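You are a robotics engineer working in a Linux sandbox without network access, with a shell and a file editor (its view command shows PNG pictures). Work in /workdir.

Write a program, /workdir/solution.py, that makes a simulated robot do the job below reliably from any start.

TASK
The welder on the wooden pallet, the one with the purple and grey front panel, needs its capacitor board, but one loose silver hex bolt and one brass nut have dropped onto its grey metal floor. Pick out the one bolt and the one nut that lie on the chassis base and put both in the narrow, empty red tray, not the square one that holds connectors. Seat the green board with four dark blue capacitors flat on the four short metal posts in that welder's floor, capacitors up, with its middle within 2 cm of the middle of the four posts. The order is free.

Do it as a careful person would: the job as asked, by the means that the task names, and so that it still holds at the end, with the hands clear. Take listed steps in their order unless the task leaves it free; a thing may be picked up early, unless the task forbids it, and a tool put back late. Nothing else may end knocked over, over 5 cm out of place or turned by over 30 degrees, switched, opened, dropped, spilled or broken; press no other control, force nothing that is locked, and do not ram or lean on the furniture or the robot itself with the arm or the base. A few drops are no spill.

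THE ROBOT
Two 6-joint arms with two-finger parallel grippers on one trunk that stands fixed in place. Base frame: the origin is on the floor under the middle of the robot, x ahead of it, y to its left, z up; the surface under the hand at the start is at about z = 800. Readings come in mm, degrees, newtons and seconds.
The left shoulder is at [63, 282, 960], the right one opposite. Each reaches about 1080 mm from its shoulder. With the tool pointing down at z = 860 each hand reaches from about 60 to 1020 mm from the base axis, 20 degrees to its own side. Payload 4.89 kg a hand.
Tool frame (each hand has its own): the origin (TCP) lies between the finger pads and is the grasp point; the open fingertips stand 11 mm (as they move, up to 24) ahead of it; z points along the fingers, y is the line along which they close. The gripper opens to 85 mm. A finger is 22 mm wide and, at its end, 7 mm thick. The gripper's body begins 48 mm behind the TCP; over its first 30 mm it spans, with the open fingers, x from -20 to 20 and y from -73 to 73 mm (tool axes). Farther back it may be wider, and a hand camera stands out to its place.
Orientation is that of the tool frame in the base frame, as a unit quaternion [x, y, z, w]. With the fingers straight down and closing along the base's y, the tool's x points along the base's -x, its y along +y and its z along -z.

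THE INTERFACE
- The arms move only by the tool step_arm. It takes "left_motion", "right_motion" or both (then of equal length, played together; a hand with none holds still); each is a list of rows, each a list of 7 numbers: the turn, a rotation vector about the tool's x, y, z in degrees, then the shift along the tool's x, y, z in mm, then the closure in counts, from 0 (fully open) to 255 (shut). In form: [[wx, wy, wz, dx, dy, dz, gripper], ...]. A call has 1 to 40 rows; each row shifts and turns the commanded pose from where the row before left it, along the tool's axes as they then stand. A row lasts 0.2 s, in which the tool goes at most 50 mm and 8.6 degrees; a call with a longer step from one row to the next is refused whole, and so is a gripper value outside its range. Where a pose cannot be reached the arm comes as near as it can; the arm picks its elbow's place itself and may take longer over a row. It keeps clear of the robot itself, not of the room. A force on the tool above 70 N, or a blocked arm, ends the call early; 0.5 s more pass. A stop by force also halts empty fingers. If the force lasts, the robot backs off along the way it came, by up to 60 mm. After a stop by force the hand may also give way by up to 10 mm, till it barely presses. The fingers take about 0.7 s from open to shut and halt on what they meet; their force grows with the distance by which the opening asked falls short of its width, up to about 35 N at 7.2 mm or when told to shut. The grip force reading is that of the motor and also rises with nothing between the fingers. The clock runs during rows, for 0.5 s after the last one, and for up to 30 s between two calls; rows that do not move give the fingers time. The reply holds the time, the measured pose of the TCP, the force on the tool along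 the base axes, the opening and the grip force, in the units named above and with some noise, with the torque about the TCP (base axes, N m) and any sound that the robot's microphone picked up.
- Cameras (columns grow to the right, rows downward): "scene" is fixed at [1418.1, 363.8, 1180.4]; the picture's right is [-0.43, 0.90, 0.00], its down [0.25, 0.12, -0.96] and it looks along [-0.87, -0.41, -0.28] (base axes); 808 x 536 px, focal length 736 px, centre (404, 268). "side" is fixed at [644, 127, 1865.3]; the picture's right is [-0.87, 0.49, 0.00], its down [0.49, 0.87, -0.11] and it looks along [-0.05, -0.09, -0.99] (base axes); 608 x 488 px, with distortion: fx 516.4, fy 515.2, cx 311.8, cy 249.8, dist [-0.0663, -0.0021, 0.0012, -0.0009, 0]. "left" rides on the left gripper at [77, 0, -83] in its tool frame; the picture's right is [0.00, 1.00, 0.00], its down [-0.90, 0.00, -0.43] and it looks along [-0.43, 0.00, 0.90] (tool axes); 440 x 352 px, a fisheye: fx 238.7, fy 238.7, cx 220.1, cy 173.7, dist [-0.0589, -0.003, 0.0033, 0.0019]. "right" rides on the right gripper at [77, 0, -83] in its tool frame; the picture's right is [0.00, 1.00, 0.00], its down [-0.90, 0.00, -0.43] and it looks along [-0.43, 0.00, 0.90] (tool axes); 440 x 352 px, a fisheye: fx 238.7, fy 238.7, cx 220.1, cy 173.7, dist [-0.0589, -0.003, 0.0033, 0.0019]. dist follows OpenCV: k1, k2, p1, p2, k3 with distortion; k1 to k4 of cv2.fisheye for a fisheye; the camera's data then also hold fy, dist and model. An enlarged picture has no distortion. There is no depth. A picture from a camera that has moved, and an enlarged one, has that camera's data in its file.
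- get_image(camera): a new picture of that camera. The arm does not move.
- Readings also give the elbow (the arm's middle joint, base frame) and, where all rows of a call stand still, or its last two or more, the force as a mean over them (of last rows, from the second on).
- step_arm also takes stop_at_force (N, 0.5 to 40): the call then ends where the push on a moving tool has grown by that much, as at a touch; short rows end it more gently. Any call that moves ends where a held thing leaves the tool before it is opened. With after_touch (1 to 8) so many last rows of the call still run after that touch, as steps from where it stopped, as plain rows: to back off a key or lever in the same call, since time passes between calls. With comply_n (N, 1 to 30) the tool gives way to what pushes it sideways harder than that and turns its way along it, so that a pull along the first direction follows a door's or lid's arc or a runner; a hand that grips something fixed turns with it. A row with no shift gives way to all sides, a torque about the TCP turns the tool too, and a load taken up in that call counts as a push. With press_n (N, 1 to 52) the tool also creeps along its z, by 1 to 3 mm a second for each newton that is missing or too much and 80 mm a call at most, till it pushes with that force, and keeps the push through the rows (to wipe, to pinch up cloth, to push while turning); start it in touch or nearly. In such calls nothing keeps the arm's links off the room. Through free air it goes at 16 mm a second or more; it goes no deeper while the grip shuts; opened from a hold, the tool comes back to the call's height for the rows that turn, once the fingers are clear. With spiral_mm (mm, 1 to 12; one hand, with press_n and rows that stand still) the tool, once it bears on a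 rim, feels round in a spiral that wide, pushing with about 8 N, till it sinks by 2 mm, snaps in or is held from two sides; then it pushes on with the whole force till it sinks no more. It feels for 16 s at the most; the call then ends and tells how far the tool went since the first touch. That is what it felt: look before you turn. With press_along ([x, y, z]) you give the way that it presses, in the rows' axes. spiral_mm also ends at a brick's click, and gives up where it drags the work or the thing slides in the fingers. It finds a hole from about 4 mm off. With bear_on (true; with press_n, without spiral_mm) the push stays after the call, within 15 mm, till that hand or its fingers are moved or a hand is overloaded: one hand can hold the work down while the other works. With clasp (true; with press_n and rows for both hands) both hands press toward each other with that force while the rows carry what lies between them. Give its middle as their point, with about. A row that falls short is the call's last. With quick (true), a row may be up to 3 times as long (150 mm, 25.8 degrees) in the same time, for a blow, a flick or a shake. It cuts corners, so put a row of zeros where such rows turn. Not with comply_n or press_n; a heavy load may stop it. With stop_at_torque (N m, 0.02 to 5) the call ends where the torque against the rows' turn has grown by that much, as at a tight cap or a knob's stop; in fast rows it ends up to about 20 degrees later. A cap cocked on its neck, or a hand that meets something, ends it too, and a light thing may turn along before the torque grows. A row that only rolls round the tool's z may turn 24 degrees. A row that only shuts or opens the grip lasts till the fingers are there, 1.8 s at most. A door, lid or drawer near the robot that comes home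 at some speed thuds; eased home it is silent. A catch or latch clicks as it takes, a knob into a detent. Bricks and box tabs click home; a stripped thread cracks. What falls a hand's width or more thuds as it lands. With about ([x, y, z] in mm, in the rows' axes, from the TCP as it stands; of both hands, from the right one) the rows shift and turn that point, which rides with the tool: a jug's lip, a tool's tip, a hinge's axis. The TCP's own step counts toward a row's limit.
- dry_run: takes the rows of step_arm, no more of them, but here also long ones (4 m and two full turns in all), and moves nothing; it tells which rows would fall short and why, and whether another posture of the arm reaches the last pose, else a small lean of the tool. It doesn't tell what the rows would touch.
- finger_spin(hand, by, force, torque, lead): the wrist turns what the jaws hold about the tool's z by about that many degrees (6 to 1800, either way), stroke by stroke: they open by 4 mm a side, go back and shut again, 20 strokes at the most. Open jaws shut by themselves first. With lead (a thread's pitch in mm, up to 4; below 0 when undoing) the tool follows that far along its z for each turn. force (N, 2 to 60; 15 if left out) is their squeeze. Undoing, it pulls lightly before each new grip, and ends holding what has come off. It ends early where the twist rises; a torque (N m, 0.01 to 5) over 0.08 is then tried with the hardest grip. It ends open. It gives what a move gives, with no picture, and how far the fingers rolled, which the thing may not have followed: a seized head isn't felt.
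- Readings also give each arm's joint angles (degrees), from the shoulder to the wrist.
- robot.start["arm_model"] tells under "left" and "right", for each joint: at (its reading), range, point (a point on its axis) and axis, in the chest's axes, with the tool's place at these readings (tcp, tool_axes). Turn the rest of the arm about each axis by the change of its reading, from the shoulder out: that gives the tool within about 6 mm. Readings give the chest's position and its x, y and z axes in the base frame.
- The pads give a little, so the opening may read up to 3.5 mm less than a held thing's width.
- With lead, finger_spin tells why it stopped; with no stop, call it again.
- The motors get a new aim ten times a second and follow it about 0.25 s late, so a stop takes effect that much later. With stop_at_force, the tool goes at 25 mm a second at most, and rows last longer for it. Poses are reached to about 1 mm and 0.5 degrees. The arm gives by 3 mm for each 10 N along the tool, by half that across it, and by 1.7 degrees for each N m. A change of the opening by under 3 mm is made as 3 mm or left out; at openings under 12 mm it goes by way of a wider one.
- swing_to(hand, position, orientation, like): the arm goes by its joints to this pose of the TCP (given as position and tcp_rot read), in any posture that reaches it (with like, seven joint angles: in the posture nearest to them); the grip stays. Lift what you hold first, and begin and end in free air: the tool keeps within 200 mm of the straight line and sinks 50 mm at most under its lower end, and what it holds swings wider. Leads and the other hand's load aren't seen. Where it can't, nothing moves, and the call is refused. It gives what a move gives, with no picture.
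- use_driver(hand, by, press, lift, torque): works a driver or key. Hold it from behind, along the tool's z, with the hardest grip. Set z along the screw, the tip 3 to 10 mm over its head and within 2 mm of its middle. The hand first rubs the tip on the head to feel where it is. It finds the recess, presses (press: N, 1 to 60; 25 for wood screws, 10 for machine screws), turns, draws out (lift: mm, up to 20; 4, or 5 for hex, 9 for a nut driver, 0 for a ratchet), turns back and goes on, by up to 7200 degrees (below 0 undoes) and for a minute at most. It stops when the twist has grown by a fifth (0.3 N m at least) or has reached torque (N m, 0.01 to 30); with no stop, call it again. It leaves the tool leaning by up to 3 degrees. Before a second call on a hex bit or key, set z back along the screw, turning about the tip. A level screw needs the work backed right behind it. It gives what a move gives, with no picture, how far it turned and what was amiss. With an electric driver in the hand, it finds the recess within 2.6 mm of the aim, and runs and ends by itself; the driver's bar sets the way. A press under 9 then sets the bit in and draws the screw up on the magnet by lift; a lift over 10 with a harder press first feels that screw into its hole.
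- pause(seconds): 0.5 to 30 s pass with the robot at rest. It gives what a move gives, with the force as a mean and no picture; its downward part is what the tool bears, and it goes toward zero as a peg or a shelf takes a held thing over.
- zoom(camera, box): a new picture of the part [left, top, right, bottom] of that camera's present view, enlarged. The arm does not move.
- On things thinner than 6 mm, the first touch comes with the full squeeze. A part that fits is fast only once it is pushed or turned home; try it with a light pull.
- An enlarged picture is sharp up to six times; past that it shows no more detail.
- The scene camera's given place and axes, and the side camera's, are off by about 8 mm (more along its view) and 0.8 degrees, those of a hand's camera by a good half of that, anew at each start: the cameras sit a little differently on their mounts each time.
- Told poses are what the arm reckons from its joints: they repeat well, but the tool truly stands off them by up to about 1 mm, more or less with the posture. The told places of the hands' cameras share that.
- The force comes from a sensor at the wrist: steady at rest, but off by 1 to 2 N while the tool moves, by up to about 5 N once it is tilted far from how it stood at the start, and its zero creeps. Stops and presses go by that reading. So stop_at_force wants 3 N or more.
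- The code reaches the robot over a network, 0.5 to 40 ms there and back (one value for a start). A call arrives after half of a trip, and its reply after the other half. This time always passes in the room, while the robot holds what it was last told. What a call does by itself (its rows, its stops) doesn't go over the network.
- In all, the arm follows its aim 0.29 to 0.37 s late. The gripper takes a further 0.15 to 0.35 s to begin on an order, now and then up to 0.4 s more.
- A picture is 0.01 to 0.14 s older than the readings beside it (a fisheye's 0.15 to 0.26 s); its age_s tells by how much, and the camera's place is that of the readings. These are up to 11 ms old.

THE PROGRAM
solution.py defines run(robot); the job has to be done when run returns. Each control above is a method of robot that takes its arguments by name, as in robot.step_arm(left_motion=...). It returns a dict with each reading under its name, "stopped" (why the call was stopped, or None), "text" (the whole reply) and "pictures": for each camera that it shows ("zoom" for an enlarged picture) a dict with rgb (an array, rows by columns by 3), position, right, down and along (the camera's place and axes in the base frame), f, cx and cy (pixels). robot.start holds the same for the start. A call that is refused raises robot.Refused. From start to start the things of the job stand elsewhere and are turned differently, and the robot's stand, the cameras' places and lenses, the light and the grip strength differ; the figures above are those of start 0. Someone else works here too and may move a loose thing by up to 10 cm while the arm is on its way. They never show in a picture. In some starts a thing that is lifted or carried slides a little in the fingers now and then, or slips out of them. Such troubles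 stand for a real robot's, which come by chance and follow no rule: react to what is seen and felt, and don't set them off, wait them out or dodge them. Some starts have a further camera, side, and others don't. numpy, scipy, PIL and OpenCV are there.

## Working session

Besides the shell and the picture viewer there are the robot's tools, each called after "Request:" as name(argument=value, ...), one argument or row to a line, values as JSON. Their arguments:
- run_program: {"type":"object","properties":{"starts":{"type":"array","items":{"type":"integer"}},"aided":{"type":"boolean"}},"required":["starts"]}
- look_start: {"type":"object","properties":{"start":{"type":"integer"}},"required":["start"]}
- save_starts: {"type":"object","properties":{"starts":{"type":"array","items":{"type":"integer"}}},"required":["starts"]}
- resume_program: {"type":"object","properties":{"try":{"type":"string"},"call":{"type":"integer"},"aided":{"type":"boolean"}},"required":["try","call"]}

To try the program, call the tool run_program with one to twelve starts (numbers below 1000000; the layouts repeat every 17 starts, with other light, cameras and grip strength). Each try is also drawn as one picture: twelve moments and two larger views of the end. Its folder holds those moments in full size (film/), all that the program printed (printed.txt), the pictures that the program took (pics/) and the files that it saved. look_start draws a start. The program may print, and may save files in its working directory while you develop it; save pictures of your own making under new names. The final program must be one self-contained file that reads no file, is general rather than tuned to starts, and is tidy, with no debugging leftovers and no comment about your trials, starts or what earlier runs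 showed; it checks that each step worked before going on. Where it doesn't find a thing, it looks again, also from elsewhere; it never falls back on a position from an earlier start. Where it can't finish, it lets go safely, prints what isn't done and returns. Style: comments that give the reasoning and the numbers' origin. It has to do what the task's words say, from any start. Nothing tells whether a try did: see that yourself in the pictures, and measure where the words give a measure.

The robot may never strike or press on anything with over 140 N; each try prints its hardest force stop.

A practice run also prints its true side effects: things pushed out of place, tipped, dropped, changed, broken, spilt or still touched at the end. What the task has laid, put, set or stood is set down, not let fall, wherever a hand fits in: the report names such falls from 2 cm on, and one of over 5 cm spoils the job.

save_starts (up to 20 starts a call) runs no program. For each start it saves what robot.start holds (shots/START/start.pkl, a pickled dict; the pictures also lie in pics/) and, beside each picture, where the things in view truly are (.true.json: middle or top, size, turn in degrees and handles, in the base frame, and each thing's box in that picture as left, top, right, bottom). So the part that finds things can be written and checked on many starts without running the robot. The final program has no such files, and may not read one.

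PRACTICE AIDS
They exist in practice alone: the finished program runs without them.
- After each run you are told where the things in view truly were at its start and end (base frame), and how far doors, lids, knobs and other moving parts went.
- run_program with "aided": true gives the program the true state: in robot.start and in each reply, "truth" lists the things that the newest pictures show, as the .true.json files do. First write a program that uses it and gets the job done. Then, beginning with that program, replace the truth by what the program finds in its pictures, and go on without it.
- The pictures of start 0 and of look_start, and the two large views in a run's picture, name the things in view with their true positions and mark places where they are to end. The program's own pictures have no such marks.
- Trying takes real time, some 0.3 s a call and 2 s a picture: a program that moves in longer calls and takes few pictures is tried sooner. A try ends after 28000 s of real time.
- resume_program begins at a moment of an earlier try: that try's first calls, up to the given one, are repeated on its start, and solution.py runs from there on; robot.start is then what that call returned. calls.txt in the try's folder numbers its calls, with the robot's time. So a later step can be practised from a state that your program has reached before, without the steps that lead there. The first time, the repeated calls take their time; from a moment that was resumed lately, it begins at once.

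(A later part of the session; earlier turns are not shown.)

```bash
cd /workdir/src && cat p1_vision.py; cat build.sh; cat trace.py
```

```text
"""Clear the nut and the bolt off the welder's floor into the narrow tray, then seat the capacitor board.

Everything is found in the pictures of the hand cameras, by laying models of the things over them. Each
step is checked, and after a setback the thing is looked for again and the step is repeated.

Lengths are in mm and angles in degrees. The things' sizes were measured in pictures of them.
"""
from collections import namedtuple

import cv2
import numpy as np
from scipy.ndimage import gaussian_filter1d, maximum_filter1d
from scipy.optimize import least_squares
from scipy.spatial.transform import Rotation

UP = np.array([0.0, 0.0, 1.0])

# Heights in the base frame. The pallet is level with the bench's mat.
MAT, TRAY_FLOOR, TRAY_RIM, FLOOR, POST_TOP = 800.0, 804.0, 822.0, 810.0, 820.0

# The welder's frame lies amid the posts' tops, with y from the front panel to the rear one.
POSTS = np.array([[x, y, 0.0] for x in (-46, 46) for y in (-56, 56)])

# The board's frame lies in the middle of its underside. CAPS are the middles of the capacitors' grey lids.
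BOARD_HALF, BOARD_THICK = np.array([53.0, 63.0]), 1.6
CAPS = np.array([[-6.0, 4.5, 50.5], [-4.1, 37.4, 50.5], [28.6, 4.6, 50.5], [29.6, 38.4, 50.5]])
CAP_RADIUS, LID_RADIUS = 15.0, 11.1
CLUSTER = CAPS.mean(axis=0)

# The narrow tray, with x along it, outside and inside its rim. The square tray is as wide as this is long.
TRAY_HALF, TRAY_INSIDE = np.array([60.5, 42.5]), np.array([52.0, 34.0])


# ---------------------------------------------------------------- geometry

def turn(degrees, axis="z"):
    return Rotation.from_euler(axis, degrees, degrees=True).as_matrix()


def wrap(degrees, period=360.0):
    return (degrees + period / 2) % period - period / 2


def at_height(point, z):
    return np.array([point[0], point[1], z], float)


def circles(centres, radius, count):
    """Points on level circles round the centres, and their outward normals."""
    a = np.arange(count) * 2 * np.pi / count
    normals = np.tile(np.column_stack([np.cos(a), np.sin(a), 0 * a]), (len(centres), 1))
    return np.repeat(centres, count, axis=0) + radius * normals, normals


class Pose:
    """A rigid placement, x -> p + R x."""

    def __init__(self, p=(0, 0, 0), R=np.eye(3)):
        self.p, self.R = np.array(p, float), R

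    def __call__(self, points):
        return self.p + np.asarray(points, float) @ self.R.T

    def __mul__(self, other):
        return Pose(self(other.p), self.R @ other.R)

    def inverse(self):
        return Pose(-self.R.T @ self.p, self.R.T)

    def shifted(self, by):
        return Pose(self.p + by, self.R)

    def nudged(self, x):
        """Shifted by x[:3] and turned about its own origin by the rotation vector x[3:]."""
        return Pose(self.p + x[:3], Rotation.from_rotvec(x[3:], degrees=True).as_matrix() @ self.R)

    def pitched(self, degrees, about):
        """Turned about its own y axis through the point about, which is given in its own frame."""
        return self * Pose(about, turn(degrees, "y")) * Pose(-np.asarray(about))

    def steps_to(self, other, mm, degrees):
        """Evenly spaced poses up to the other one, at most that far apart."""
        shift, w = other.p - self.p, Rotation.from_matrix(other.R @ self.R.T).as_rotvec(degrees=True)
        count = int(max(np.linalg.norm(shift) / mm, np.linalg.norm(w) / degrees)) + 1
        return [self.nudged(np.append(shift, w) * (k + 1) / count) for k in range(count)]

    def gap(self, other):
        return np.linalg.norm(self.p - other.p)

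    def covers(self, points, half):
        """Whether the points lie within the rectangle with these half sides, as seen along z."""
        return (np.abs(self.inverse()(points)[..., :2]) < half).all(axis=-1)

    @property
    def yaw(self):
        return np.degrees(np.arctan2(-self.R[0, 1], self.R[1, 1]))

    @property
    def tilt(self):
        return np.degrees(np.arccos(np.clip(self.R[2, 2], -1, 1)))


# ---------------------------------------------------------------- pictures

def told_camera(picture):
    return Pose(picture["position"], np.column_stack([picture[k] for k in ("right", "down", "along")]))


class View:
    """A fisheye picture or an undistorted enlargement, with its camera's pose (x right, y down, z ahead)."""

    def __init__(self, picture, camera):
        self.lens, self.camera = picture, camera
        self.rgb = np.asarray(picture["rgb"], np.float32)

    def pixels(self, points):
        x, y, z = np.moveaxis(self.camera.inverse()(points), -1, 0)
        lens, r = self.lens, np.maximum(np.hypot(x, y), 1e-9)
        angle = np.minimum(np.arctan2(r, z), 1.4)
        if lens.get("model") == "fisheye":
            radius = angle * (1 + sum(k * angle ** (2 * i + 2) for i, k in enumerate(lens["dist"])))
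        else:
            radius = np.tan(angle)
        return np.stack([lens["cx"] + lens["f"] * radius * x / r,
                         lens["cy"] + lens.get("fy", lens["f"]) * radius * y / r], axis=-1)

    def colours(self, points):
        # The lens data count from a pixel's corner, OpenCV from its middle.
        uv = (self.pixels(points) - 0.5).astype(np.float32)
        return cv2.remap(self.rgb, uv[..., 0], uv[..., 1], cv2.INTER_LINEAR, borderMode=cv2.BORDER_REPLICATE)

    def shows(self, points):
        uv = self.pixels(points)
        return ((uv > 2) & (uv < np.array(self.rgb.shape[1::-1]) - 2)).all(axis=-1)


class Chart:
    """A view redrawn to scale on the x-y plane of a frame: rows run along x, columns along y."""

    def __init__(self, view, frame, half, step):
        self.view, self.frame, self.step = view, frame, step
        nx, ny = (np.broadcast_to(half, 2) / step).astype(int)
        x, y = np.mgrid[-nx:nx + 1, -ny:ny + 1] * step
        self.points = frame(np.stack([x, y, 0 * x], axis=-1))
        self.seen = view.shows(self.points)
        self.rgb = view.colours(self.points)

    def best(self, score):
        cell = np.unravel_index(np.argmax(score), score.shape)
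        return score[cell], self.points[cell]


def logs(rgb):
    """Log red, green and blue, which shade and exposure only shift. The 25 damps the grain of dark places."""
    return np.moveaxis(np.log(rgb + 25), -1, 0)


def tones(rgb):
    """Brightness and two colour differences. These are the smaller by about 3, so they are scaled up."""
    r, g, b = logs(rgb)
    return np.stack([(r + g + b) / 3, 3 * (r - g), 3 * (b - (r + g) / 2)], axis=-1)


def find_pattern(chart, score, pattern, yaws):
    """The geometric mean of the score at a pattern's four points, and the pose at which it is highest."""
    # Widening the peaks by 1.3 mm lets the pattern be a little out of scale; rounding them keeps it centred.
    disc = cv2.getStructuringElement(cv2.MORPH_ELLIPSE, (2 * round(1.3 / chart.step) + 1,) * 2)
    score = cv2.GaussianBlur(cv2.dilate(np.float32(np.maximum(score, 0)), disc), (0, 0), 0.7 / chart.step)
    score = np.sqrt(score) * chart.seen
    n = int(np.linalg.norm(pattern, axis=1).max() / chart.step) + 2
    padded, (h, w) = np.pad(score, n), score.shape
    found = []
    for yaw in yaws:
        cells = np.round(pattern @ turn(yaw).T / chart.step).astype(int) + n
        value, point = chart.best(np.prod([padded[i:i + h, j:j + w] for i, j, _ in cells], axis=0))
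        found.append((np.sqrt(value), Pose(point, chart.frame.R @ turn(yaw))))
    return max(found, key=lambda f: f[0])


# ---------------------------------------------------------------- finding the posts

def find_posts(view, guess, spread, yaws, step):
    """The welder's frame, or None. A post's top is a dark bore with a bright ring, 3.3 mm out, all round."""
    chart = Chart(view, guess, np.add(spread, 75), step)
    grey = cv2.GaussianBlur(tones(chart.rgb)[..., 0], (0, 0), 0.6 / step)
    ring = [cv2.warpAffine(grey, np.array([[1, 0, x], [0, 1, y]]), grey.shape[::-1])
            for x, y, _ in circles(np.zeros((1, 3)), 3.3 / step, 12)[0]]
    # The second darkest place of the ring counts, so edges and stripes score nothing. Four posts reach
    # 0.3 to 0.8, chance patterns of other holes and screws 0.2 at most.
    value, pose = find_pattern(chart, np.sort(ring, axis=0)[1] - grey, POSTS, yaws)
    return pose if value > 0.24 else None


# ---------------------------------------------------------------- finding the board

def find_lids(view, guess, spread, step=0.7):
    """The board's pose as its four grey lids in their blue sleeves give it: right but for quarter turns."""
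    chart = Chart(view, guess * Pose(CLUSTER), np.add(spread, 45), step)
    n = int(CAP_RADIUS / step)
    r = np.hypot(*np.mgrid[-n:n + 1, -n:n + 1]) * step
    sleeve, lid = (r > LID_RADIUS) & (r < CAP_RADIUS - 0.5), (r > LID_RADIUS - 3) & (r <= LID_RADIUS)
    score = cv2.filter2D(tones(chart.rgb)[..., 2], -1, sleeve / sleeve.sum() - lid / lid.sum())
    return find_pattern(chart, score, CAPS - CLUSTER, range(-45, 45, 3))[1] * Pose(-CLUSTER)


def board_contour(eye):
    """Points and normals of the lids' rims, and of the board's edge where the capacitors don't hide it."""
    points, normals = [list(a) for a in circles(CAPS, LID_RADIUS, 24)]
    for normal in np.array([[1.0, 0, 0], [-1, 0, 0], [0, 1, 0], [0, -1, 0]]):
        along = np.cross(UP, normal)
        out, length = np.abs(normal[:2]) @ BOARD_HALF, np.abs(along[:2]) @ BOARD_HALF
        for s in np.arange(2 - length, length - 1, 2.5):
            p = out * normal + s * along + BOARD_THICK * UP
            ray = p + np.linspace(0, CLUSTER[2], 9)[:, None] * (eye - p) / (eye - p)[2]
            if np.linalg.norm(ray[:, None, :2] - CAPS[:, :2], axis=-1).min() > CAP_RADIUS + 2:
                points.append(p)
                normals.append(normal)
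    return np.array(points), np.array(normals)


def find_edges(view, pose, contour, reach):
    """The contour's points that have an edge within reach, and the planes through the camera and those edges."""
    points, normals = contour
    step = 0.1
    offsets = np.arange(-reach - 1, reach + 1 + step / 2, step)
    p, n = pose(points), normals @ pose.R.T
    along = np.cross(pose.R[:, 2], n)
    line = p[:, None] + offsets[:, None] * n[:, None]
    profile = tones(sum(view.colours(line + s * along[:, None]) for s in (-0.4, 0, 0.4)) / 3)
    slope = np.linalg.norm(gaussian_filter1d(profile, 0.3 / step, axis=1, order=1), axis=-1) / step
    # Of two like edges the nearer one wins. A slope under 0.05 a mm is grain.
    pick = np.argmax(slope * np.clip(1.5 - np.abs(offsets) / reach, 0, 1), axis=1)
    rows = np.arange(len(p))
    good = (slope[rows, pick] > 0.05) & (np.abs(offsets[pick]) < reach) & view.shows(p)
    planes = np.cross(line[rows, pick] - view.camera.p, along)
    return points[good], (planes / np.linalg.norm(planes, axis=1, keepdims=True))[good] @ view.camera.R


def misses(camera, pose, edges):
    """By how many mm the model's points miss their edges."""
    points, planes = edges
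    return np.sum(camera.inverse()(pose(points)) * planes, axis=1)


Sight = namedtuple("Sight", "pose share edges camera")


def fit_board(view, pose):
    """Draw the board's contour onto the picture's edges. The share of it that then fits tells if it is right."""
    for reach, may_tilt in ((5, 0), (4, 1), (2.5, 1), (1.5, 1), (1, 1)):
        free = np.array([1, 1, 1, may_tilt, may_tilt, 1])
        contour = board_contour(pose.inverse()(view.camera.p))
        edges = find_edges(view, pose, contour, reach)
        pose = pose.nudged(free * least_squares(
            lambda x: np.append(misses(view.camera, pose.nudged(free * x), edges), 0.03 * x),
            np.zeros(6), loss="cauchy", f_scale=0.15 * reach).x)
    edges = find_edges(view, pose, contour, 2.5)
    close = np.abs(misses(view.camera, pose, edges)) < 0.5
    return Sight(pose, close.sum() / len(contour[0]), (edges[0][close], edges[1][close]), view.camera)


def find_board(view, guess, spread):
    """A sight of the board, or None. It is tried at the guess's tilt, then tipped ever more about x and y."""
    tips = [np.eye(3)] + [turn(sign * angle, axis) for angle in (7, 14, 21) for axis in "yx" for sign in (-1, 1)]
    for tip in tips:
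        lids = find_lids(view, guess * Pose(CLUSTER, tip) * Pose(-CLUSTER), spread)
        for quarter in (0, 90, 180, 270):
            sight = fit_board(view, lids * Pose(CLUSTER, turn(quarter)) * Pose(-CLUSTER))
            # The right pose fits with 0.75 to 1 of the contour, a wrong one with the lids alone, about 0.5.
            if sight.share > 0.68:
                return sight
    return None


def solve_mount(sights):
    """How the camera sits off its told mount, and the board's pose, from sights of the level board."""
    start = Pose(at_height(sights[0].pose.p, MAT), turn(sights[0].pose.yaw))
    # What the sights leave open is held by the mount's stated errors, about 4 mm and 0.4 degrees.
    spread = np.array([4, 4, 4, 0.4, 0.4, 0.4])

    def poses(x):
        return Pose().nudged(x[:6]), start.nudged(np.r_[x[6:9], 0, 0, x[9]])

    def errors(x):
        error, board = poses(x)
        return np.concatenate([misses(s.camera * error, board, s.edges) for s in sights] + [x[:6] / spread])

    return poses(least_squares(errors, np.zeros(10)).x)


# ---------------------------------------------------------------- finding the nut, the bolt and the tray

def brass(rgb):
    r, g, b = logs(rgb)
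    return np.clip(np.minimum(r, g) - b, 0.1, 0.35)


def red(rgb):
    r, g, _ = logs(rgb)
    return np.clip(r - g, 0.05, 0.3)


def shine(rgb):
    """The blue channel, in which steel stands out from the red tray as well as from grey."""
    return logs(rgb)[2]


def prism(radius, sides, start, end):
    return circles(np.array([[0, 0, start], [0, 0, end]]), radius, sides)[0]


def on_bolt(solid):
    """From axes along the bolt to level ones. It rests on tip and flange, so it climbs by 11 degrees."""
    return solid @ turn(90 - 11, "y").T


def strip(width, start, end, height):
    """A flat strip along the bolt, that high over its axis."""
    return on_bolt(np.array([[-height, y, z] for y in (-width / 2, width / 2) for z in (start, end)]))


# A shape is convex solids, painted from far to near with the shade that they have in one channel of the picture. It
# repeats after period degrees, has its origin that height over its ground and is searched in cells of that
# size. The least score lies between what the thing reaches and what anything else does.
Shape = namedtuple("Shape", "name channel solids period height cell least")
NUT = Shape("nut", brass, [(prism(7.5, 6, -3.25, 3.25), 1)], 60, 3.25, 0.5, 0.4)
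# From its flange's middle: the shank with its shadow, the flange, the shank's bright ridge, the head's top.
BOLT = Shape("bolt", shine, [(on_bolt(prism(3.7, 12, -15.5, 0)) - 0.7 * UP, -0.5),
                             (on_bolt(prism(6.5, 12, -0.6, 0.6)), -0.4),
                             (strip(3.4, -15, -0.6, 3), 1), (strip(6, 0.6, 5, 5), 1.2)], 360, 6.4, 0.5, 0.65)
TRAY_CORNERS = np.array([[x, y, 0] for x in (-1, 1) for y in (-1, 1)]) * np.append(TRAY_HALF - 15, 0)
TRAY = Shape("narrow tray", red, [(circles(TRAY_CORNERS, 15, 16)[0], 1)], 180, TRAY_RIM - MAT, 2.0, 0.72)


def sketch(shape, pose, eye, step):
    """How the shape looks from the eye, cast on the level of its origin, and the cells that it covers."""
    n = int(48 * shape.cell / step)
    shade, covered = np.zeros((2, 2 * n + 1, 2 * n + 1), np.float32)
    for solid, value in sorted(shape.solids, key=lambda s: -np.linalg.norm(pose(s[0].mean(axis=0)) - eye)):
        p = pose(solid)
        p = eye + (p - eye) * (pose.p[2] - eye[2]) / (p[:, 2:] - eye[2]) - pose.p
        hull = cv2.convexHull(np.int32(16 * (p[:, 1::-1] / step + n)))
        cv2.fillConvexPoly(shade, hull, value, shift=4)
        cv2.fillConvexPoly(covered, hull, 1, shift=4)
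    return cv2.GaussianBlur(shade, (0, 0), shape.cell / step), covered > 0


def match(chart, shape, yaws, allowed):
    """The best normalised correlation of the shape and 7 cells round it with the chart, and its pose."""
    image = cv2.GaussianBlur(shape.channel(chart.rgb), (0, 0), 0.8 * shape.cell / chart.step)
    found = []
    for yaw in yaws:
        shade, covered = sketch(shape, Pose(chart.frame.p, turn(yaw)), chart.view.camera.p, chart.step)
        window = np.float32(cv2.distanceTransform(np.uint8(~covered), cv2.DIST_L2, 3) * chart.step < 7 * shape.cell)
        window /= window.sum()
        shade = shade - np.sum(shade * window)
        shade /= np.sqrt(np.sum(shade ** 2 * window))
        variance = cv2.filter2D(image ** 2, -1, window) - cv2.filter2D(image, -1, window) ** 2
        # The 0.05 keeps faint stains of the right form from scoring.
        score = cv2.filter2D(image, -1, shade * window) / np.sqrt(np.abs(variance) + 0.05 ** 2)
        value, point = chart.best(score * allowed * chart.seen)
        found.append((value, Pose(point, turn(yaw))))
    return max(found, key=lambda f: f[0])


def find_shape(view, shape, ground, spread, allowed=lambda points: True):
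    """The shape's pose within spread of a point of its ground, or None: a coarse search, then a fine one."""
    frame = Pose(ground + shape.height * UP)
    chart = Chart(view, frame, np.add(spread, 50 * shape.cell), shape.cell)
    within = frame.covers(chart.points, spread) & allowed(chart.points)
    value, pose = match(chart, shape, range(0, shape.period, 10), within)
    if value < shape.least / 2:
        return None
    chart = Chart(view, Pose(pose.p), 56 * shape.cell, shape.cell / 2)
    value, pose = match(chart, shape, pose.yaw + np.arange(-10, 11, 2.5), pose.covers(chart.points, 8 * shape.cell))
    return pose if value > shape.least else None

#!/bin/bash
cd /workdir/src
if [ "$1" = final ]; then cat p1_vision.py p2_motion.py > ../solution.py; else cat p1_vision.py p2_motion.py trace.py > ../solution.py; fi
python3 -c "import ast;ast.parse(open('/workdir/solution.py').read())" && wc -l ../solution.py


# ================= DEV TRACE =================
import functools, pickle, time, traceback
np.set_printoptions(suppress=True, precision=1, linewidth=200)
_out = open('trace.txt', 'w'); _LOG = []; _depth = [0]; _scores = []; _T = [0.0]
def _p(*a): print('%6.1f' % _T[0], '  ' * _depth[0], *a, file=_out, flush=True)
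def _s(v):
    if isinstance(v, Pose): return 'P(%s y%.1f t%.1f)' % (v.p, v.yaw, v.tilt)
    if isinstance(v, Shape): return v.name
    if isinstance(v, Sight): return _s(v.pose) + ' share %.2f' % v.share
    if isinstance(v, (View, Hand, Job)) or callable(v): return ''
    if isinstance(v, (tuple, list)): return '(' + ' '.join(_s(x) for x in v[-4:]) + ')'
    return str(v)
def _wrap(owner, name, enter=False):
    f = owner[name] if isinstance(owner, dict) else getattr(owner, name)
    @functools.wraps(f)
    def g(*a, **k):
        if enter: _p('>', name, _s(a)); _depth[0] += 1
        n = len(_scores)
        try: r = f(*a, **k)
        except Exception as e:
            _p('!!', name, repr(e)[:300]); raise
        finally:
            if enter: _depth[0] -= 1
        if not enter: _p(name, _s(a[:4] if name.startswith('find') else a[-1:]), '->', _s(r), ' '.join('%.2f' % x for x in _scores[n:][-3:]))
        return r
    if isinstance(owner, dict): owner[name] = g
    else: setattr(owner, name, g)
def _score(name):
    f = globals()[name]
    def g(*a, **k):
        r = f(*a, **k); _scores.append(r[0]); return r
    globals()[name] = g
_score('match'); _score('find_pattern')
for _n in ('find_board', 'find_posts', 'find_shape', 'solve_mount'): _wrap(globals(), _n)
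for _n in ('calibrate', 'locate_welder', 'locate_board', 'locate_tray', 'locate_part', 'pick', 'deliver', 'take_board', 'carry_board', 'let_go', 'use', 'seat_board'): _wrap(Job, _n, True)
_wrap(Job, 'is_seated')
_read0, _step0, _look0 = Hand.read, Hand.step, Hand.look
def _read(self, reply):
    _read0(self, reply); self.reply = reply; _T[0] = reply['time']
def _step(self, rows, **o):
    r = _step0(self, rows, **o)
    if len(rows) != 2 or np.any(rows): _p('step', self.side[0], len(rows), o or '', _s(self.pose), 'tipz %.1f w %.1f' % (self.tips[2], self.width), 'F', self.reply[self.side + '_force'], (r or '')[:110], '|'.join(l for l in self.reply['text'].split('\n') if not l.startswith(('left', 'right', 'chest', 'time', 'stopped')))[:200])
    return r
def _look(self, *a):
    v = _look0(self, *a); _LOG.append(dict(pic=v.lens, cam=(v.camera.p, v.camera.R), t=_T[0], tag='%d t%.0f' % (len(_LOG), _T[0]))); _p('look', len(_LOG) - 1); return v
Hand.read, Hand.step, Hand.look = _read, _step, _look
_run0 = run
def run(robot):
    try: _run0(robot)
    except Exception: traceback.print_exc(file=_out); raise
    finally: _out.flush(); pickle.dump(_LOG, open('log.pkl', 'wb'))
```

```bash
cd /workdir && ls runs | tail -20; cat runs/007_start2/trace.txt | cut -c1-230 | tail -90
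```

```text
005_start10
005_start11
005_start12
005_start2
005_start3
005_start5
005_start6
005_start7
005_start8
005_start9
006_start0
006_start2
007_start11
007_start13
007_start14
007_start15
007_start16
007_start2
007_start4
007_start6
  40.7    look 9
  40.7    find_shape ( narrow tray [450.  80. 800.] (300 500)) -> P([636. 416. 822.] y115.0 t0.0) 0.85 0.85
  40.7  > locate_part ( nut)
  45.6    step r 18  P([ 810.5 -122.2  969.1] y3.8 t172.0) tipz 956.7 w 85.2 F [-0.4, 0.0, -0.2]  
  45.6    look 10
  45.6    find_shape ( nut [ 910.2 -116.1  810. ] 110) -> P([ 905.7 -151.9  813.2] y-2.5 t0.0) 0.88 0.90
  45.6  > use ( )
  45.6  > pick ( nut P([ 905.7 -151.9  813.2] y-2.5 t0.0))
  48.4    step r 7  P([ 892.6 -151.3  924.9] y0.9 t170.2) tipz 912.2 w 85.2 F [-0.7, 0.2, 0.0]  
  50.0    step r 1  P([ 892.7 -151.7  925. ] y0.9 t170.2) tipz 900.0 w 33.2 F [-0.4, 0.3, -0.1]  
  51.7    step r 5  P([ 900.2 -151.8  885.4] y0.5 t169.8) tipz 860.4 w 33.2 F [-0.6, 0.4, -0.2]  
  51.7    look 11
  51.7    find_shape ( nut [ 905.7 -151.9  810. ] 20) -> P([ 905.7 -152.4  813.2] y-0.0 t0.0) 0.88 0.89
  53.3    step r 4  P([ 905.5 -152.1  849.8] y0.4 t170.1) tipz 824.8 w 33.2 F [-0.1, 0.1, 0.4]  
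  53.3    look 12
  53.3    find_shape ( nut [ 905.7 -152.4  810. ] 20) -> P([ 905.4 -152.1  813.2] y2.5 t0.0) 0.89 0.90
  54.8    step r 3  P([ 907.8 -152.1  848.9] y1.0 t169.8) tipz 823.9 w 33.2 F [-0.8, 0.2, 0.5]  
  58.0    step r 14 {'stop_at_force': 4} P([ 908.7 -152.2  834.8] y0.5 t169.9) tipz 809.8 w 33.6 F [0.2, 0.3, 1.2] stopped in row 14 (right hand): the force on the tool changed by as much as was asked; the commanded pose now  
  60.3    step r 3  P([ 908.6 -152.1  837. ] y0.5 t169.8) tipz 812.0 w 33.2 F [0.0, 0.1, 0.8]  
  61.7    step r 1  P([ 908.6 -152.   837.2] y0.4 t170.2) tipz 811.2 w 12.8 F [-0.4, 0.3, 0.7]  
  63.4    step r 5  P([ 908.3 -152.   867.1] y0.4 t170.2) tipz 841.1 w 12.8 F [-0.7, 0.5, -0.7]  
  63.4  > deliver ( nut)
  73.1    step r 42  P([637.  390.4 870.4] y47.6 t153.7) tipz 843.6 w 12.8 F [-0.8, 0.7, -0.7]  
  73.1    look 13
  73.1    find_shape ( narrow tray [636. 416. 800.] 120) -> P([637. 414. 822.] y115.0 t0.0) 0.83 0.85
  73.1  > let_go ()
  79.8    step r 33 {'stop_at_force': 4.5} P([636.8 389.5 833. ] y47.5 t153.6) tipz 806.2 w 12.8 F [-0.7, 0.6, 0.6] stopped in row 29 (right hand): the force on the tool changed by as much as was asked; the commanded pose now  
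  82.0    step r 1  P([636.8 389.5 832.9] y47.5 t153.6) tipz 806.4 w 24.4 F [-0.8, 0.6, -0.1]  
  84.9    step r 11  P([605.3 356.1 925. ] y47.6 t153.7) tipz 898.5 w 24.4 F [-0.4, 0.7, -0.1]  
  86.5    step r 1  P([605.4 356.1 924.9] y47.6 t153.7) tipz 910.1 w 85.2 F [-0.6, 0.7, -0.1]  
  86.5  > locate_part ( nut)
  88.8    step r 8  P([564.7 311.7 960. ] y45.1 t175.2) tipz 948.1 w 85.2 F [0.1, 0.1, 0.0]  
  88.8    look 14
  88.8    find_shape ( nut [637.4 390.1 804. ] 20) -> P([636.9 391.8 807.2] y47.5 t0.0) 0.91 0.92
  88.8  > locate_board ()
  92.0    step r 12  P([468.9  55.9 954.9] y41.7 t174.9) tipz 942.9 w 85.2 F [0.0, 0.3, 0.3]  
  92.0    look 15
  92.0    find_board ( P([504.6  87.9 800. ] y0.3 t0.0) 110) -> P([504.6  88.  800.3] y0.4 t0.3) share 0.88 0.87
  92.0  > locate_tray ()
  95.0    step r 11  P([ 470.8   79.9 1170.6] y-0.3 t177.9) tipz 1160.0 w 85.2 F [0.4, 0.2, -0.8]  
  95.0    look 16
  95.0    find_shape ( narrow tray [450.  80. 800.] (300 500)) -> P([635. 415. 822.] y115.0 t0.0) 0.85 0.85
  95.0  > locate_part ( bolt)
 100.0    step r 18  P([ 810.7 -121.9  969.2] y4.3 t172.1) tipz 956.8 w 85.2 F [-0.8, -0.2, 0.0]  
 100.0    look 17
 100.0    find_shape ( bolt [ 910.2 -116.1  810. ] 110) -> P([900.7 -97.4 816.4] y-0.0 t0.0) 0.80 0.81
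 100.0  > use ( )
 105.8    step r 16  P([ 480.  -219.2 1149.5] y0.1 t179.9) tipz 1138.5 w 85.2 F [0.2, -0.1, 0.3]  
 109.4    step r 15  P([ 328.3 -619.5 1179.2] y-30.0 t179.8) tipz 1168.2 w 85.2 F [-0.5, 0.4, 0.1]  
 113.5    step l 17  P([ 479.3  219.7 1149.1] y-0.0 t179.6) tipz 1138.2 w 85.2 F [0.3, 0.5, 0.0]  
 113.5  > calibrate ()
 113.5    > locate_board ()
 116.3      step l 11  P([463.1 111.4 949.1] y-29.8 t174.7) tipz 937.1 w 85.2 F [0.4, 0.2, 0.5]  
 116.3      look 18
 116.3      find_board ( P([504.6  88.  800. ] y0.4 t0.0) 110) -> P([513.5  87.8 803. ] y-0.5 t0.4) share 0.93 0.78
 119.3    step l 11  P([512.6  88.3 929.6] y-70.0 t170.1) tipz 920.6 w 85.2 F [-0.3, 0.2, 0.4]  
 119.3    look 19
 119.3    find_board ( P([513.5  87.8 803. ] y-0.5 t0.4) 20) -> P([512.   81.9 800.6] y-0.4 t0.3) share 0.94 0.78
 123.0    step l 15  P([459.1  87.2 918.2] y0.1 t164.8) tipz 904.7 w 85.2 F [-0.2, 0.3, 0.9]  
 123.0    look 20
 123.0    find_board ( P([513.5  87.8 803. ] y-0.5 t0.4) 20) -> P([512.1  92.1 803.8] y-0.4 t0.2) share 0.99 1.04
 126.8    step l 15  P([514.3  87.3 930. ] y69.9 t170.1) tipz 921.0 w 85.2 F [0.3, 0.0, -0.4]  
 126.8    look 21
 126.8    find_board ( P([513.5  87.8 803. ] y-0.5 t0.4) 20) -> P([504.   96.8 800.4] y-0.4 t0.3) share 0.92 1.10
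 130.5    step l 15  P([469.   86.5 973.1] y-0.1 t179.8) tipz 962.1 w 85.2 F [0.5, 0.2, 0.0]  
 130.5    look 22
 130.5    find_board ( P([513.5  87.8 803. ] y-0.5 t0.4) 20) -> P([512.8  92.1 802.1] y-0.4 t0.3) share 0.95 1.04
 130.5    solve_mount ((P([512.   81.9 800.6] y-0.4 t0.3) share 0.94 P([512.1  92.1 803.8] y-0.4 t0.2) share 0.99 P([504.   96.8 800.4] y-0.4 t0.3) share 0.92)) -> (P([-4.9 -6.8 -1.6] y-0.2 t0.3) P([505.3  87.8 799.9] y-0.2 t0.0))
 130.5  > pick ( bolt P([900.7 -97.4 816.4] y-0.0 t0.0))
 134.9    step l 18  P([852.9 -96.9 926. ] y0.6 t154.2) tipz 911.3 w 85.2 F [-0.1, 0.8, 0.6]  
 136.5    step l 1  P([852.9 -96.9 926.1] y0.6 t154.2) tipz 900.2 w 32.8 F [-0.4, 0.5, 0.5]  
 138.2    step l 5  P([872.8 -98.  885.8] y0.0 t153.8) tipz 859.9 w 32.8 F [-0.5, 0.8, 1.0]  
 138.2    look 23
 138.2    find_shape ( bolt [900.7 -97.4 810. ] 20) -> P([900.7 -97.1 816.4] y-0.0 t0.0) 0.65 0.66
 140.0    step l 4  P([888.6 -97.4 851.4] y0.6 t153.6) tipz 825.5 w 32.8 F [-0.1, 0.9, 0.9]  
 140.0    look 24
 140.0    find_shape ( bolt [900.7 -97.1 810. ] 20) -> P([900.4 -97.4 816.4] y-0.0 t0.0) 0.64 0.64
 141.6    step l 3  P([895.9 -97.4 849.9] y0.6 t154.5) tipz 824.0 w 32.8 F [-0.3, 0.9, 0.7]  
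 144.8    step l 14 {'stop_at_force': 4} P([896.  -97.3 836. ] y0.2 t154.1) tipz 810.1 w 32.8 F [0.1, 0.5, 1.7] stopped in row 13 (left hand): the force on the tool changed by as much as was asked; the commanded pose now l 
 147.1    step l 3  P([895.9 -97.1 838.2] y0.3 t154.1) tipz 812.3 w 32.8 F [-0.2, 0.7, 0.8]  
 148.7    step l 1  P([896.  -97.  842.9] y0.2 t153.8) tipz 816.3 w 0.0 F [-1.6, 2.4, 7.6]  
 150.6    step l 1  P([895.9 -96.9 843. ] y0.2 t153.8) tipz 817.1 w 32.8 F [0.2, 0.7, 0.9]  
 150.6    !! pick Setback('the fingers missed the bolt')
 150.6  > let_go ()
 153.2    step l 10  P([855.8 -97.7 919.9] y0.2 t153.8) tipz 894.0 w 32.8 F [0.0, 0.9, 0.4]  
 153.2    !! let_go Setback('the arm fell short')
 153.2  > let_go ()
 154.5    step l 3  P([853.7 -97.4 924.9] y0.2 t153.8) tipz 899.0 w 32.8 F [0.2, 0.6, 0.8]  
 156.1    step l 1  P([853.7 -97.4 924.8] y0.2 t153.8) tipz 909.9 w 84.8 F [0.0, 0.6, 0.6]  
 161.2  step l 22  P([ 481.   219.9 1150.9] y-0.1 t179.9) tipz 1139.7 w 84.8 F [0.3, -0.3, 0.3]  
```

```bash
cd /workdir && cat runs/007_start11/trace.txt | cut -c1-260 | grep -n "" | sed -n '/seat_board/,$p' | head -70; cat runs/007_start11/printed.txt; ls runs/007_start11
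```

```text
112: 141.8  > seat_board ()
113: 141.8    > locate_board ()
114: 144.9      step r 10  P([456.8 -32.1 942.4] y37.1 t175.0) tipz 930.3 w 84.8 F [-0.5, -0.1, 0.2]  
115: 144.9      look 22
116: 144.9      find_board ( P([490.7  -2.8 800. ] y0.2 t0.0) 110) -> P([490.8  -2.6 801. ] y0.3 t0.5) share 0.83 0.84
117: 144.9    is_seated () -> False 
118: 144.9    > take_board ()
119: 147.8      step r 10  P([479.4  17.3 925.1] y0.5 t164.8) tipz 911.4 w 84.8 F [-0.3, -0.8, -0.1]  
120: 147.8      look 23
121: 147.8      find_board ( P([490.8  -2.6 801. ] y0.3 t0.5) 20) -> P([490.5  -2.7 800.6] y0.1 t0.3) share 0.84 0.70
122: 149.7      step r 5  P([493.7  18.6 876.2] y-0.0 t164.9) tipz 862.5 w 84.8 F [0.0, -0.5, 0.3]  
123: 149.7      look 24
124: 149.7      find_board ( P([490.5  -2.7 800.6] y0.1 t0.3) 20) -> P([491.4  -2.5 800.4] y0.1 t0.1) share 0.88 0.79
125: 152.1      step r 8 {'stop_at_force': 8} P([503.3  18.8 841.6] y-0.0 t164.9) tipz 827.9 w 84.8 F [0.3, -0.6, 0.5]  
126: 153.3      look 25
127: 153.3      find_board ( P([491.4  -2.5 800.4] y0.1 t0.1) 20) -> P([491.4  -2.5 799.8] y0.1 t0.4) share 0.94 0.71
128: 155.4      step r 1  P([503.   18.7 841.7] y-0.0 t165.3) tipz 821.6 w 64.8 F [0.4, 0.2, 0.5]  
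129: 155.4    > carry_board ( P([491.4  -2.5 842. ] y0.1 t0.0) 10)
130: 157.2      step r 7  P([502.6  18.8 884.3] y-0.0 t164.7) tipz 861.8 w 54.4 F [0.4, 0.0, 0.4] stopped in row 7 (right hand): the held thing left the tool; the commanded pose is now the measured one 
131: 157.2      !! carry_board Setback('stopped in row 7 (right hand): the held thing left the tool; the commanded pose is now the measured one')
132: 157.2    !! seat_board Setback('stopped in row 7 (right hand): the held thing left the tool; the commanded pose is now the measured one')
133: 157.2  > let_go ()
134: 159.3    step r 45 {'stop_at_force': 4.5} P([502.4  18.8 876.8] y-0.0 t164.6) tipz 850.5 w 0.0 F [0.4, 0.3, 0.8] stopped in row 8 (right hand): the force on the tool changed by as much as was asked; the commanded pose now l 
135: 161.8    step r 1  P([502.3  18.8 877.1] y-0.0 t164.7) tipz 850.6 w 12.1 F [-0.2, -0.1, 1.6]  
136: 163.9    step r 7  P([489.3  18.8 924.5] y-0.0 t164.6) tipz 898.0 w 12.1 F [0.2, -0.5, 0.4]  
137: 165.8    step r 1  P([489.4  18.8 924.5] y-0.0 t164.6) tipz 911.0 w 85.2 F [0.4, -0.4, 0.2]  
138: 165.8  > seat_board ()
139: 165.8    > locate_board ()
140: 168.6      step r 10  P([457.2 -32.  942.3] y37.1 t174.9) tipz 930.4 w 85.2 F [0.3, -0.3, -0.5]  
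141: 168.6      look 26
142: 168.6      find_board ( P([491.5  -2.4 800. ] y0.1 t0.0) 110) -> P([496.8  -2.1 800.9] y-3.4 t0.5) share 0.81 0.82
143: 168.6    is_seated () -> False 
144: 168.6    > take_board ()
145: 171.4      step r 10  P([486.9  19.2 925.3] y-3.7 t164.6) tipz 911.8 w 85.2 F [-0.4, -0.6, 0.4]  
146: 171.4      look 27
147: 171.4      find_board ( P([496.8  -2.1 800.9] y-3.4 t0.5) 20) -> P([496.7  -2.  800.7] y-3.6 t0.3) share 0.85 0.71
148: 173.3      step r 5  P([500.3  19.3 876.5] y-3.6 t165.5) tipz 863.1 w 85.2 F [0.2, -0.8, 1.0]  
149: 173.3      look 28
150: 173.3      find_board ( P([496.7  -2.  800.7] y-3.6 t0.3) 20) -> P([496.9  -1.7 800.4] y-3.7 t0.1) share 0.89 0.74
151: 175.8      step r 8 {'stop_at_force': 8} P([511.3  18.6 841.6] y-3.5 t164.8) tipz 828.1 w 85.2 F [0.1, -0.2, 0.3]  
152: 176.9      look 29
153: 176.9      find_board ( P([496.9  -1.7 800.4] y-3.7 t0.1) 20) -> P([497.6  -1.9 800. ] y-3.5 t0.3) share 0.93 0.72
154: 179.2      step r 1  P([511.   18.6 841.8] y-3.6 t164.9) tipz 821.8 w 65.3 F [-0.9, -0.2, 0.2]  
155: 179.2    > carry_board ( P([497.6  -1.9 842. ] y-3.5 t0.0) 10)
156: 181.4      step r 7  P([511.1  18.2 882.7] y-3.6 t164.4) tipz 862.7 w 65.3 F [0.5, -0.5, -2.5]  
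157: 181.4    look 30
158: 181.4    find_board ( P([498.2  -2.1 840.7] y-3.5 t0.4) 20) -> P([497.8  -2.3 840.8] y-3.6 t0.5) share 0.94 0.73
159: 181.4    > carry_board ( P([ 691.1 -131.4  842. ] y4.0 t0.0) 20)
160: 185.1      step r 14  P([ 700.9 -109.7  884.4] y4.0 t164.9) tipz 864.4 w 65.3 F [0.0, -0.2, -2.2]  
161: 185.1    look 31
162: 185.1    find_board ( P([ 690.  -132.1  842.8] y3.9 t0.3) 20) -> P([ 690.  -132.1  842.6] y4.0 t0.4) share 0.89 0.74
163: 185.1    > carry_board ( P([ 910.5 -116.1  842. ] y4.0 t0.0) 20)
164: 188.8      step r 14  P([920.8 -93.  884.3] y3.9 t164.7) tipz 864.3 w 65.3 F [-0.2, -0.6, -2.3]  
165: 188.8    look 32
166: 188.8    find_board ( P([ 910.  -115.2  842.3] y4.0 t0.2) 20) -> P([ 910.4 -115.2  841.9] y4.1 t0.3) share 0.91 0.74
167: 188.8    > carry_board ( P([ 910.5 -116.1  830. ] y4.0 t0.0) 6)
168: 190.6      step r 5  P([922.  -93.7 871.8] y4.0 t164.4) tipz 851.8 w 65.3 F [0.5, -1.0, -1.3]  
169: 190.6    look 33
170: 190.6    find_board ( P([ 911.9 -116.2  829.5] y4.2 t0.4) 20) -> P([ 911.9 -116.3  829.5] y4.1 t0.4) share 0.89 0.75
171: 190.6    > carry_board ( P([ 910.5 -116.1  826. ] y4.0 t0.0) 4)
172: 192.1      step r 3  P([920.9 -93.3 868.6] y3.9 t164.8) tipz 848.6 w 65.3 F [0.5, -1.0, -1.8]  
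173: 192.1    > let_go ()
174: 194.4      step r 36 {'stop_at_force': 4.5} P([920.6 -93.9 861.6] y3.9 t164.8) tipz 841.6 w 65.3 F [-0.2, -0.8, -0.5] stopped in row 9 (right hand): the force on the tool changed by as much as was asked; the commanded pose now l 
175: 196.8      step r 1  P([920.7 -93.9 861.7] y3.9 t164.8) tipz 845.3 w 77.5 F [-0.1, -0.6, 0.4]  
176: 199.2      step r 8  P([903.3 -94.2 924.7] y3.9 t164.8) tipz 908.3 w 77.5 F [0.3, -0.9, -0.3]  
177: 200.5      step r 1  P([903.3 -94.2 924.7] y3.9 t164.8) tipz 911.2 w 85.2 F [0.1, -0.5, -0.1]  
178: 200.5  > seat_board ()
179: 200.5    > locate_board ()
180: 202.9      step r 8  P([ 810.9 -123.4  970. ] y4.0 t172.0) tipz 957.6 w 85.2 F [0.2, -0.5, -0.4]  
181: 202.9      look 34
setback: stopped in row 7 (right hand): the held thing left the tool; the commanded pose is now the measured one
nut and bolt are in the tray, the board is seated
calls.txt
film
film.png
log.pkl
pics
printed.txt
solution.py
trace.txt
```

View /workdir/start0/pics/000_side.png

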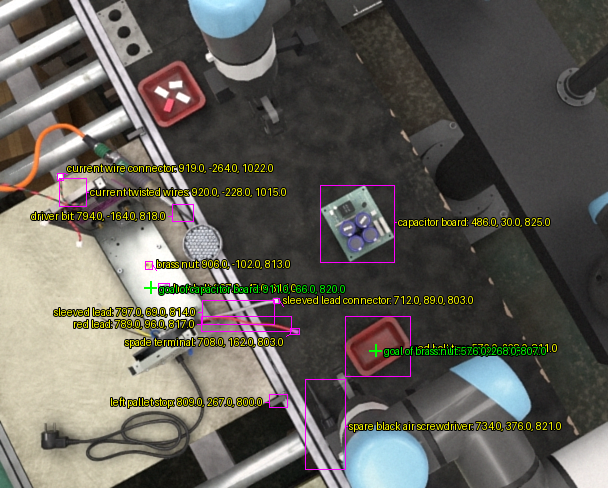

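```bash
cd /workdir && for d in runs/007_start*; do echo $d; grep -A12 "> pick" $d/trace.txt | grep -E "pick|step . 1 .* w (1[0-9]|0|[0-9])\.|stop_at" | cut -c1-130; done; ls runs/007_start2/film
```

```text
runs/007_start11
  46.2  > pick ( nut P([ 906.  -151.8  813.2] y-0.0 t0.0))
  59.3    step r 14 {'stop_at_force': 4} P([ 908.4 -152.5  834.7] y0.7 t169.8) tipz 809.7 w 33.2 F [0.8, -0.5, 1.5] stopped in row
  63.3    step r 1  P([ 908.  -152.2  836.7] y0.7 t169.7) tipz 810.6 w 13.3 F [0.4, 0.2, 0.0]  
  99.1  > pick ( bolt P([900.8 -97.1 816.4] y-0.0 t0.0))
 113.5    step r 14 {'stop_at_force': 4} P([904.4 -96.8 834.8] y-1.3 t170.2) tipz 809.8 w 32.8 F [0.0, -0.4, 1.7] stopped in row 1
 117.5    step r 1  P([904.1 -97.  836.9] y-1.3 t170.2) tipz 810.9 w 12.8 F [0.2, -0.9, 0.0]  
runs/007_start13
  45.7  > pick ( nut P([ 856.  -101.4  813.2] y-2.5 t0.0))
  58.4    step r 14 {'stop_at_force': 4} P([ 859.2 -101.5  834.9] y-0.3 t170.0) tipz 809.9 w 32.8 F [0.8, -0.2, 0.9] stopped in ro
  62.3    step r 1  P([ 859.4 -101.5  836.8] y-0.3 t170.0) tipz 810.8 w 12.9 F [0.8, 0.7, 0.0]  
  97.4  > pick ( bolt P([850.7 -46.4 816.4] y-0.0 t0.0))
 111.8    step r 14 {'stop_at_force': 4} P([854.6 -46.6 834.6] y-1.7 t170.0) tipz 809.6 w 33.6 F [0.4, 0.3, 0.4] stopped in row 14
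 115.5    step r 1  P([854.7 -46.6 837.1] y-1.7 t170.0) tipz 811.1 w 12.9 F [0.8, 0.3, -0.2]  
runs/007_start14
  44.7  > pick ( nut P([ 905.3 -202.2  813.2] y-0.0 t0.0))
  56.9    step r 14 {'stop_at_force': 4} P([ 907.9 -202.4  834.8] y2.3 t169.9) tipz 809.7 w 32.7 F [0.2, 0.0, 1.5] stopped in row 
  60.7    step r 1  P([ 907.8 -202.4  836.5] y2.6 t170.0) tipz 810.5 w 13.2 F [0.5, -0.1, -0.3]  
  97.6  > pick ( bolt P([ 901.  -147.2  816.4] y-0.0 t0.0))
 111.9    step r 14 {'stop_at_force': 4} P([ 904.9 -147.1  834.6] y1.2 t170.1) tipz 809.6 w 32.7 F [-0.2, -0.5, 1.3] stopped in ro
 115.7    step r 1  P([ 904.7 -147.1  836.6] y1.2 t170.0) tipz 810.6 w 12.9 F [0.2, -0.4, 0.2]  
runs/007_start15
  46.1  > pick ( nut P([ 855.7 -151.8  813.2] y2.5 t0.0))
  58.4    step r 14 {'stop_at_force': 4} P([ 857.6 -151.8  834.3] y2.0 t170.0) tipz 809.3 w 32.8 F [-0.2, 0.8, 1.3] stopped in row
  62.2    step r 1  P([ 857.6 -151.9  836.1] y1.5 t170.0) tipz 810.1 w 13.3 F [0.0, 0.4, -0.2]  
 100.8  > pick ( bolt P([851.2 -97.5 816.4] y-0.0 t0.0))
 114.9    step r 14 {'stop_at_force': 4} P([854.9 -97.  834.2] y0.1 t169.8) tipz 809.2 w 33.5 F [-0.1, 0.3, 0.9] stopped in row 14
 118.6    step r 1  P([854.9 -97.1 836.4] y0.2 t169.8) tipz 810.3 w 12.9 F [0.5, 0.3, 0.0]  
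runs/007_start16
  43.7  > pick ( nut P([ 905.8 -151.8  813.2] y-0.0 t0.0))
  56.0    step r 14 {'stop_at_force': 4} P([ 908.8 -151.9  834.9] y0.5 t170.0) tipz 809.9 w 33.3 F [-0.6, 0.2, 0.7] stopped in row
  59.6    step r 1  P([ 909.  -151.6  836.9] y0.5 t170.0) tipz 810.9 w 12.7 F [-0.2, -0.1, -0.7]  
  95.8  > pick ( bolt P([901.3 -97.  816.4] y-0.0 t0.0))
 109.1    step r 13 {'stop_at_force': 4} P([905.3 -96.5 834.8] y-0.8 t170.1) tipz 809.8 w 33.3 F [0.4, -0.3, 0.6] stopped in row 1
 112.7    step r 1  P([905.5 -96.4 836.7] y-1.3 t170.1) tipz 810.7 w 12.7 F [-0.9, 0.3, 0.1]  
runs/007_start2
  45.6  > pick ( nut P([ 905.7 -151.9  813.2] y-2.5 t0.0))
  58.0    step r 14 {'stop_at_force': 4} P([ 908.7 -152.2  834.8] y0.5 t169.9) tipz 809.8 w 33.6 F [0.2, 0.3, 1.2] stopped in row 
  61.7    step r 1  P([ 908.6 -152.   837.2] y0.4 t170.2) tipz 811.2 w 12.8 F [-0.4, 0.3, 0.7]  
 130.5  > pick ( bolt P([900.7 -97.4 816.4] y-0.0 t0.0))
 144.8    step l 14 {'stop_at_force': 4} P([896.  -97.3 836. ] y0.2 t154.1) tipz 810.1 w 32.8 F [0.1, 0.5, 1.7] stopped in row 13 
 148.7    step l 1  P([896.  -97.  842.9] y0.2 t153.8) tipz 816.3 w 0.0 F [-1.6, 2.4, 7.6]  
runs/007_start4
  45.6  > pick ( nut P([ 955.9 -152.   813.2] y-0.0 t0.0))
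  58.2    step r 14 {'stop_at_force': 4} P([ 958.2 -152.8  835. ] y-0.4 t167.9) tipz 809.7 w 32.8 F [0.5, 1.2, 0.8] stopped in row
  62.1    step r 1  P([ 958.  -152.7  837.3] y-0.4 t167.9) tipz 811.0 w 12.8 F [0.5, 0.3, -0.3]  
 101.8  > pick ( bolt P([951.7 -96.8 816.4] y-0.0 t0.0))
 116.1    step r 14 {'stop_at_force': 4} P([953.3 -97.  835.2] y2.7 t166.1) tipz 809.8 w 33.5 F [0.3, 1.0, 1.7] stopped in row 14 
 120.3    step r 1  P([953.2 -97.1 837.2] y2.7 t166.0) tipz 810.8 w 12.8 F [0.4, 1.2, 0.4]  
runs/007_start6
  44.2  > pick ( nut P([ 906.1 -102.   813.2] y-2.5 t0.0))
  56.4    step r 14 {'stop_at_force': 4} P([ 909.6 -102.1  835. ] y-1.3 t170.0) tipz 810.0 w 33.2 F [-0.1, -0.1, 0.3] stopped in r
  60.0    step r 1  P([ 909.8 -102.2  837.4] y-1.3 t170.0) tipz 811.4 w 13.2 F [-0.1, 0.1, -0.1]  
  97.3  > pick ( bolt P([900.8 -47.  816.4] y-0.0 t0.0))
 110.9    step r 14 {'stop_at_force': 4} P([904.4 -47.  835.2] y1.8 t170.0) tipz 810.2 w 32.8 F [-0.7, -0.5, 0.8] stopped in row 1
 114.5    step r 1  P([904.6 -47.  836.9] y2.3 t170.0) tipz 810.9 w 12.8 F [-0.7, -0.2, 0.1]  
00_0s.png
01_12s.png
02_27s.png
03_41s.png
04_55s.png
05_72s.png
06_85s.png
07_100s.png
08_113s.png
09_131s.png
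10_146s.png
11_161s.png
```

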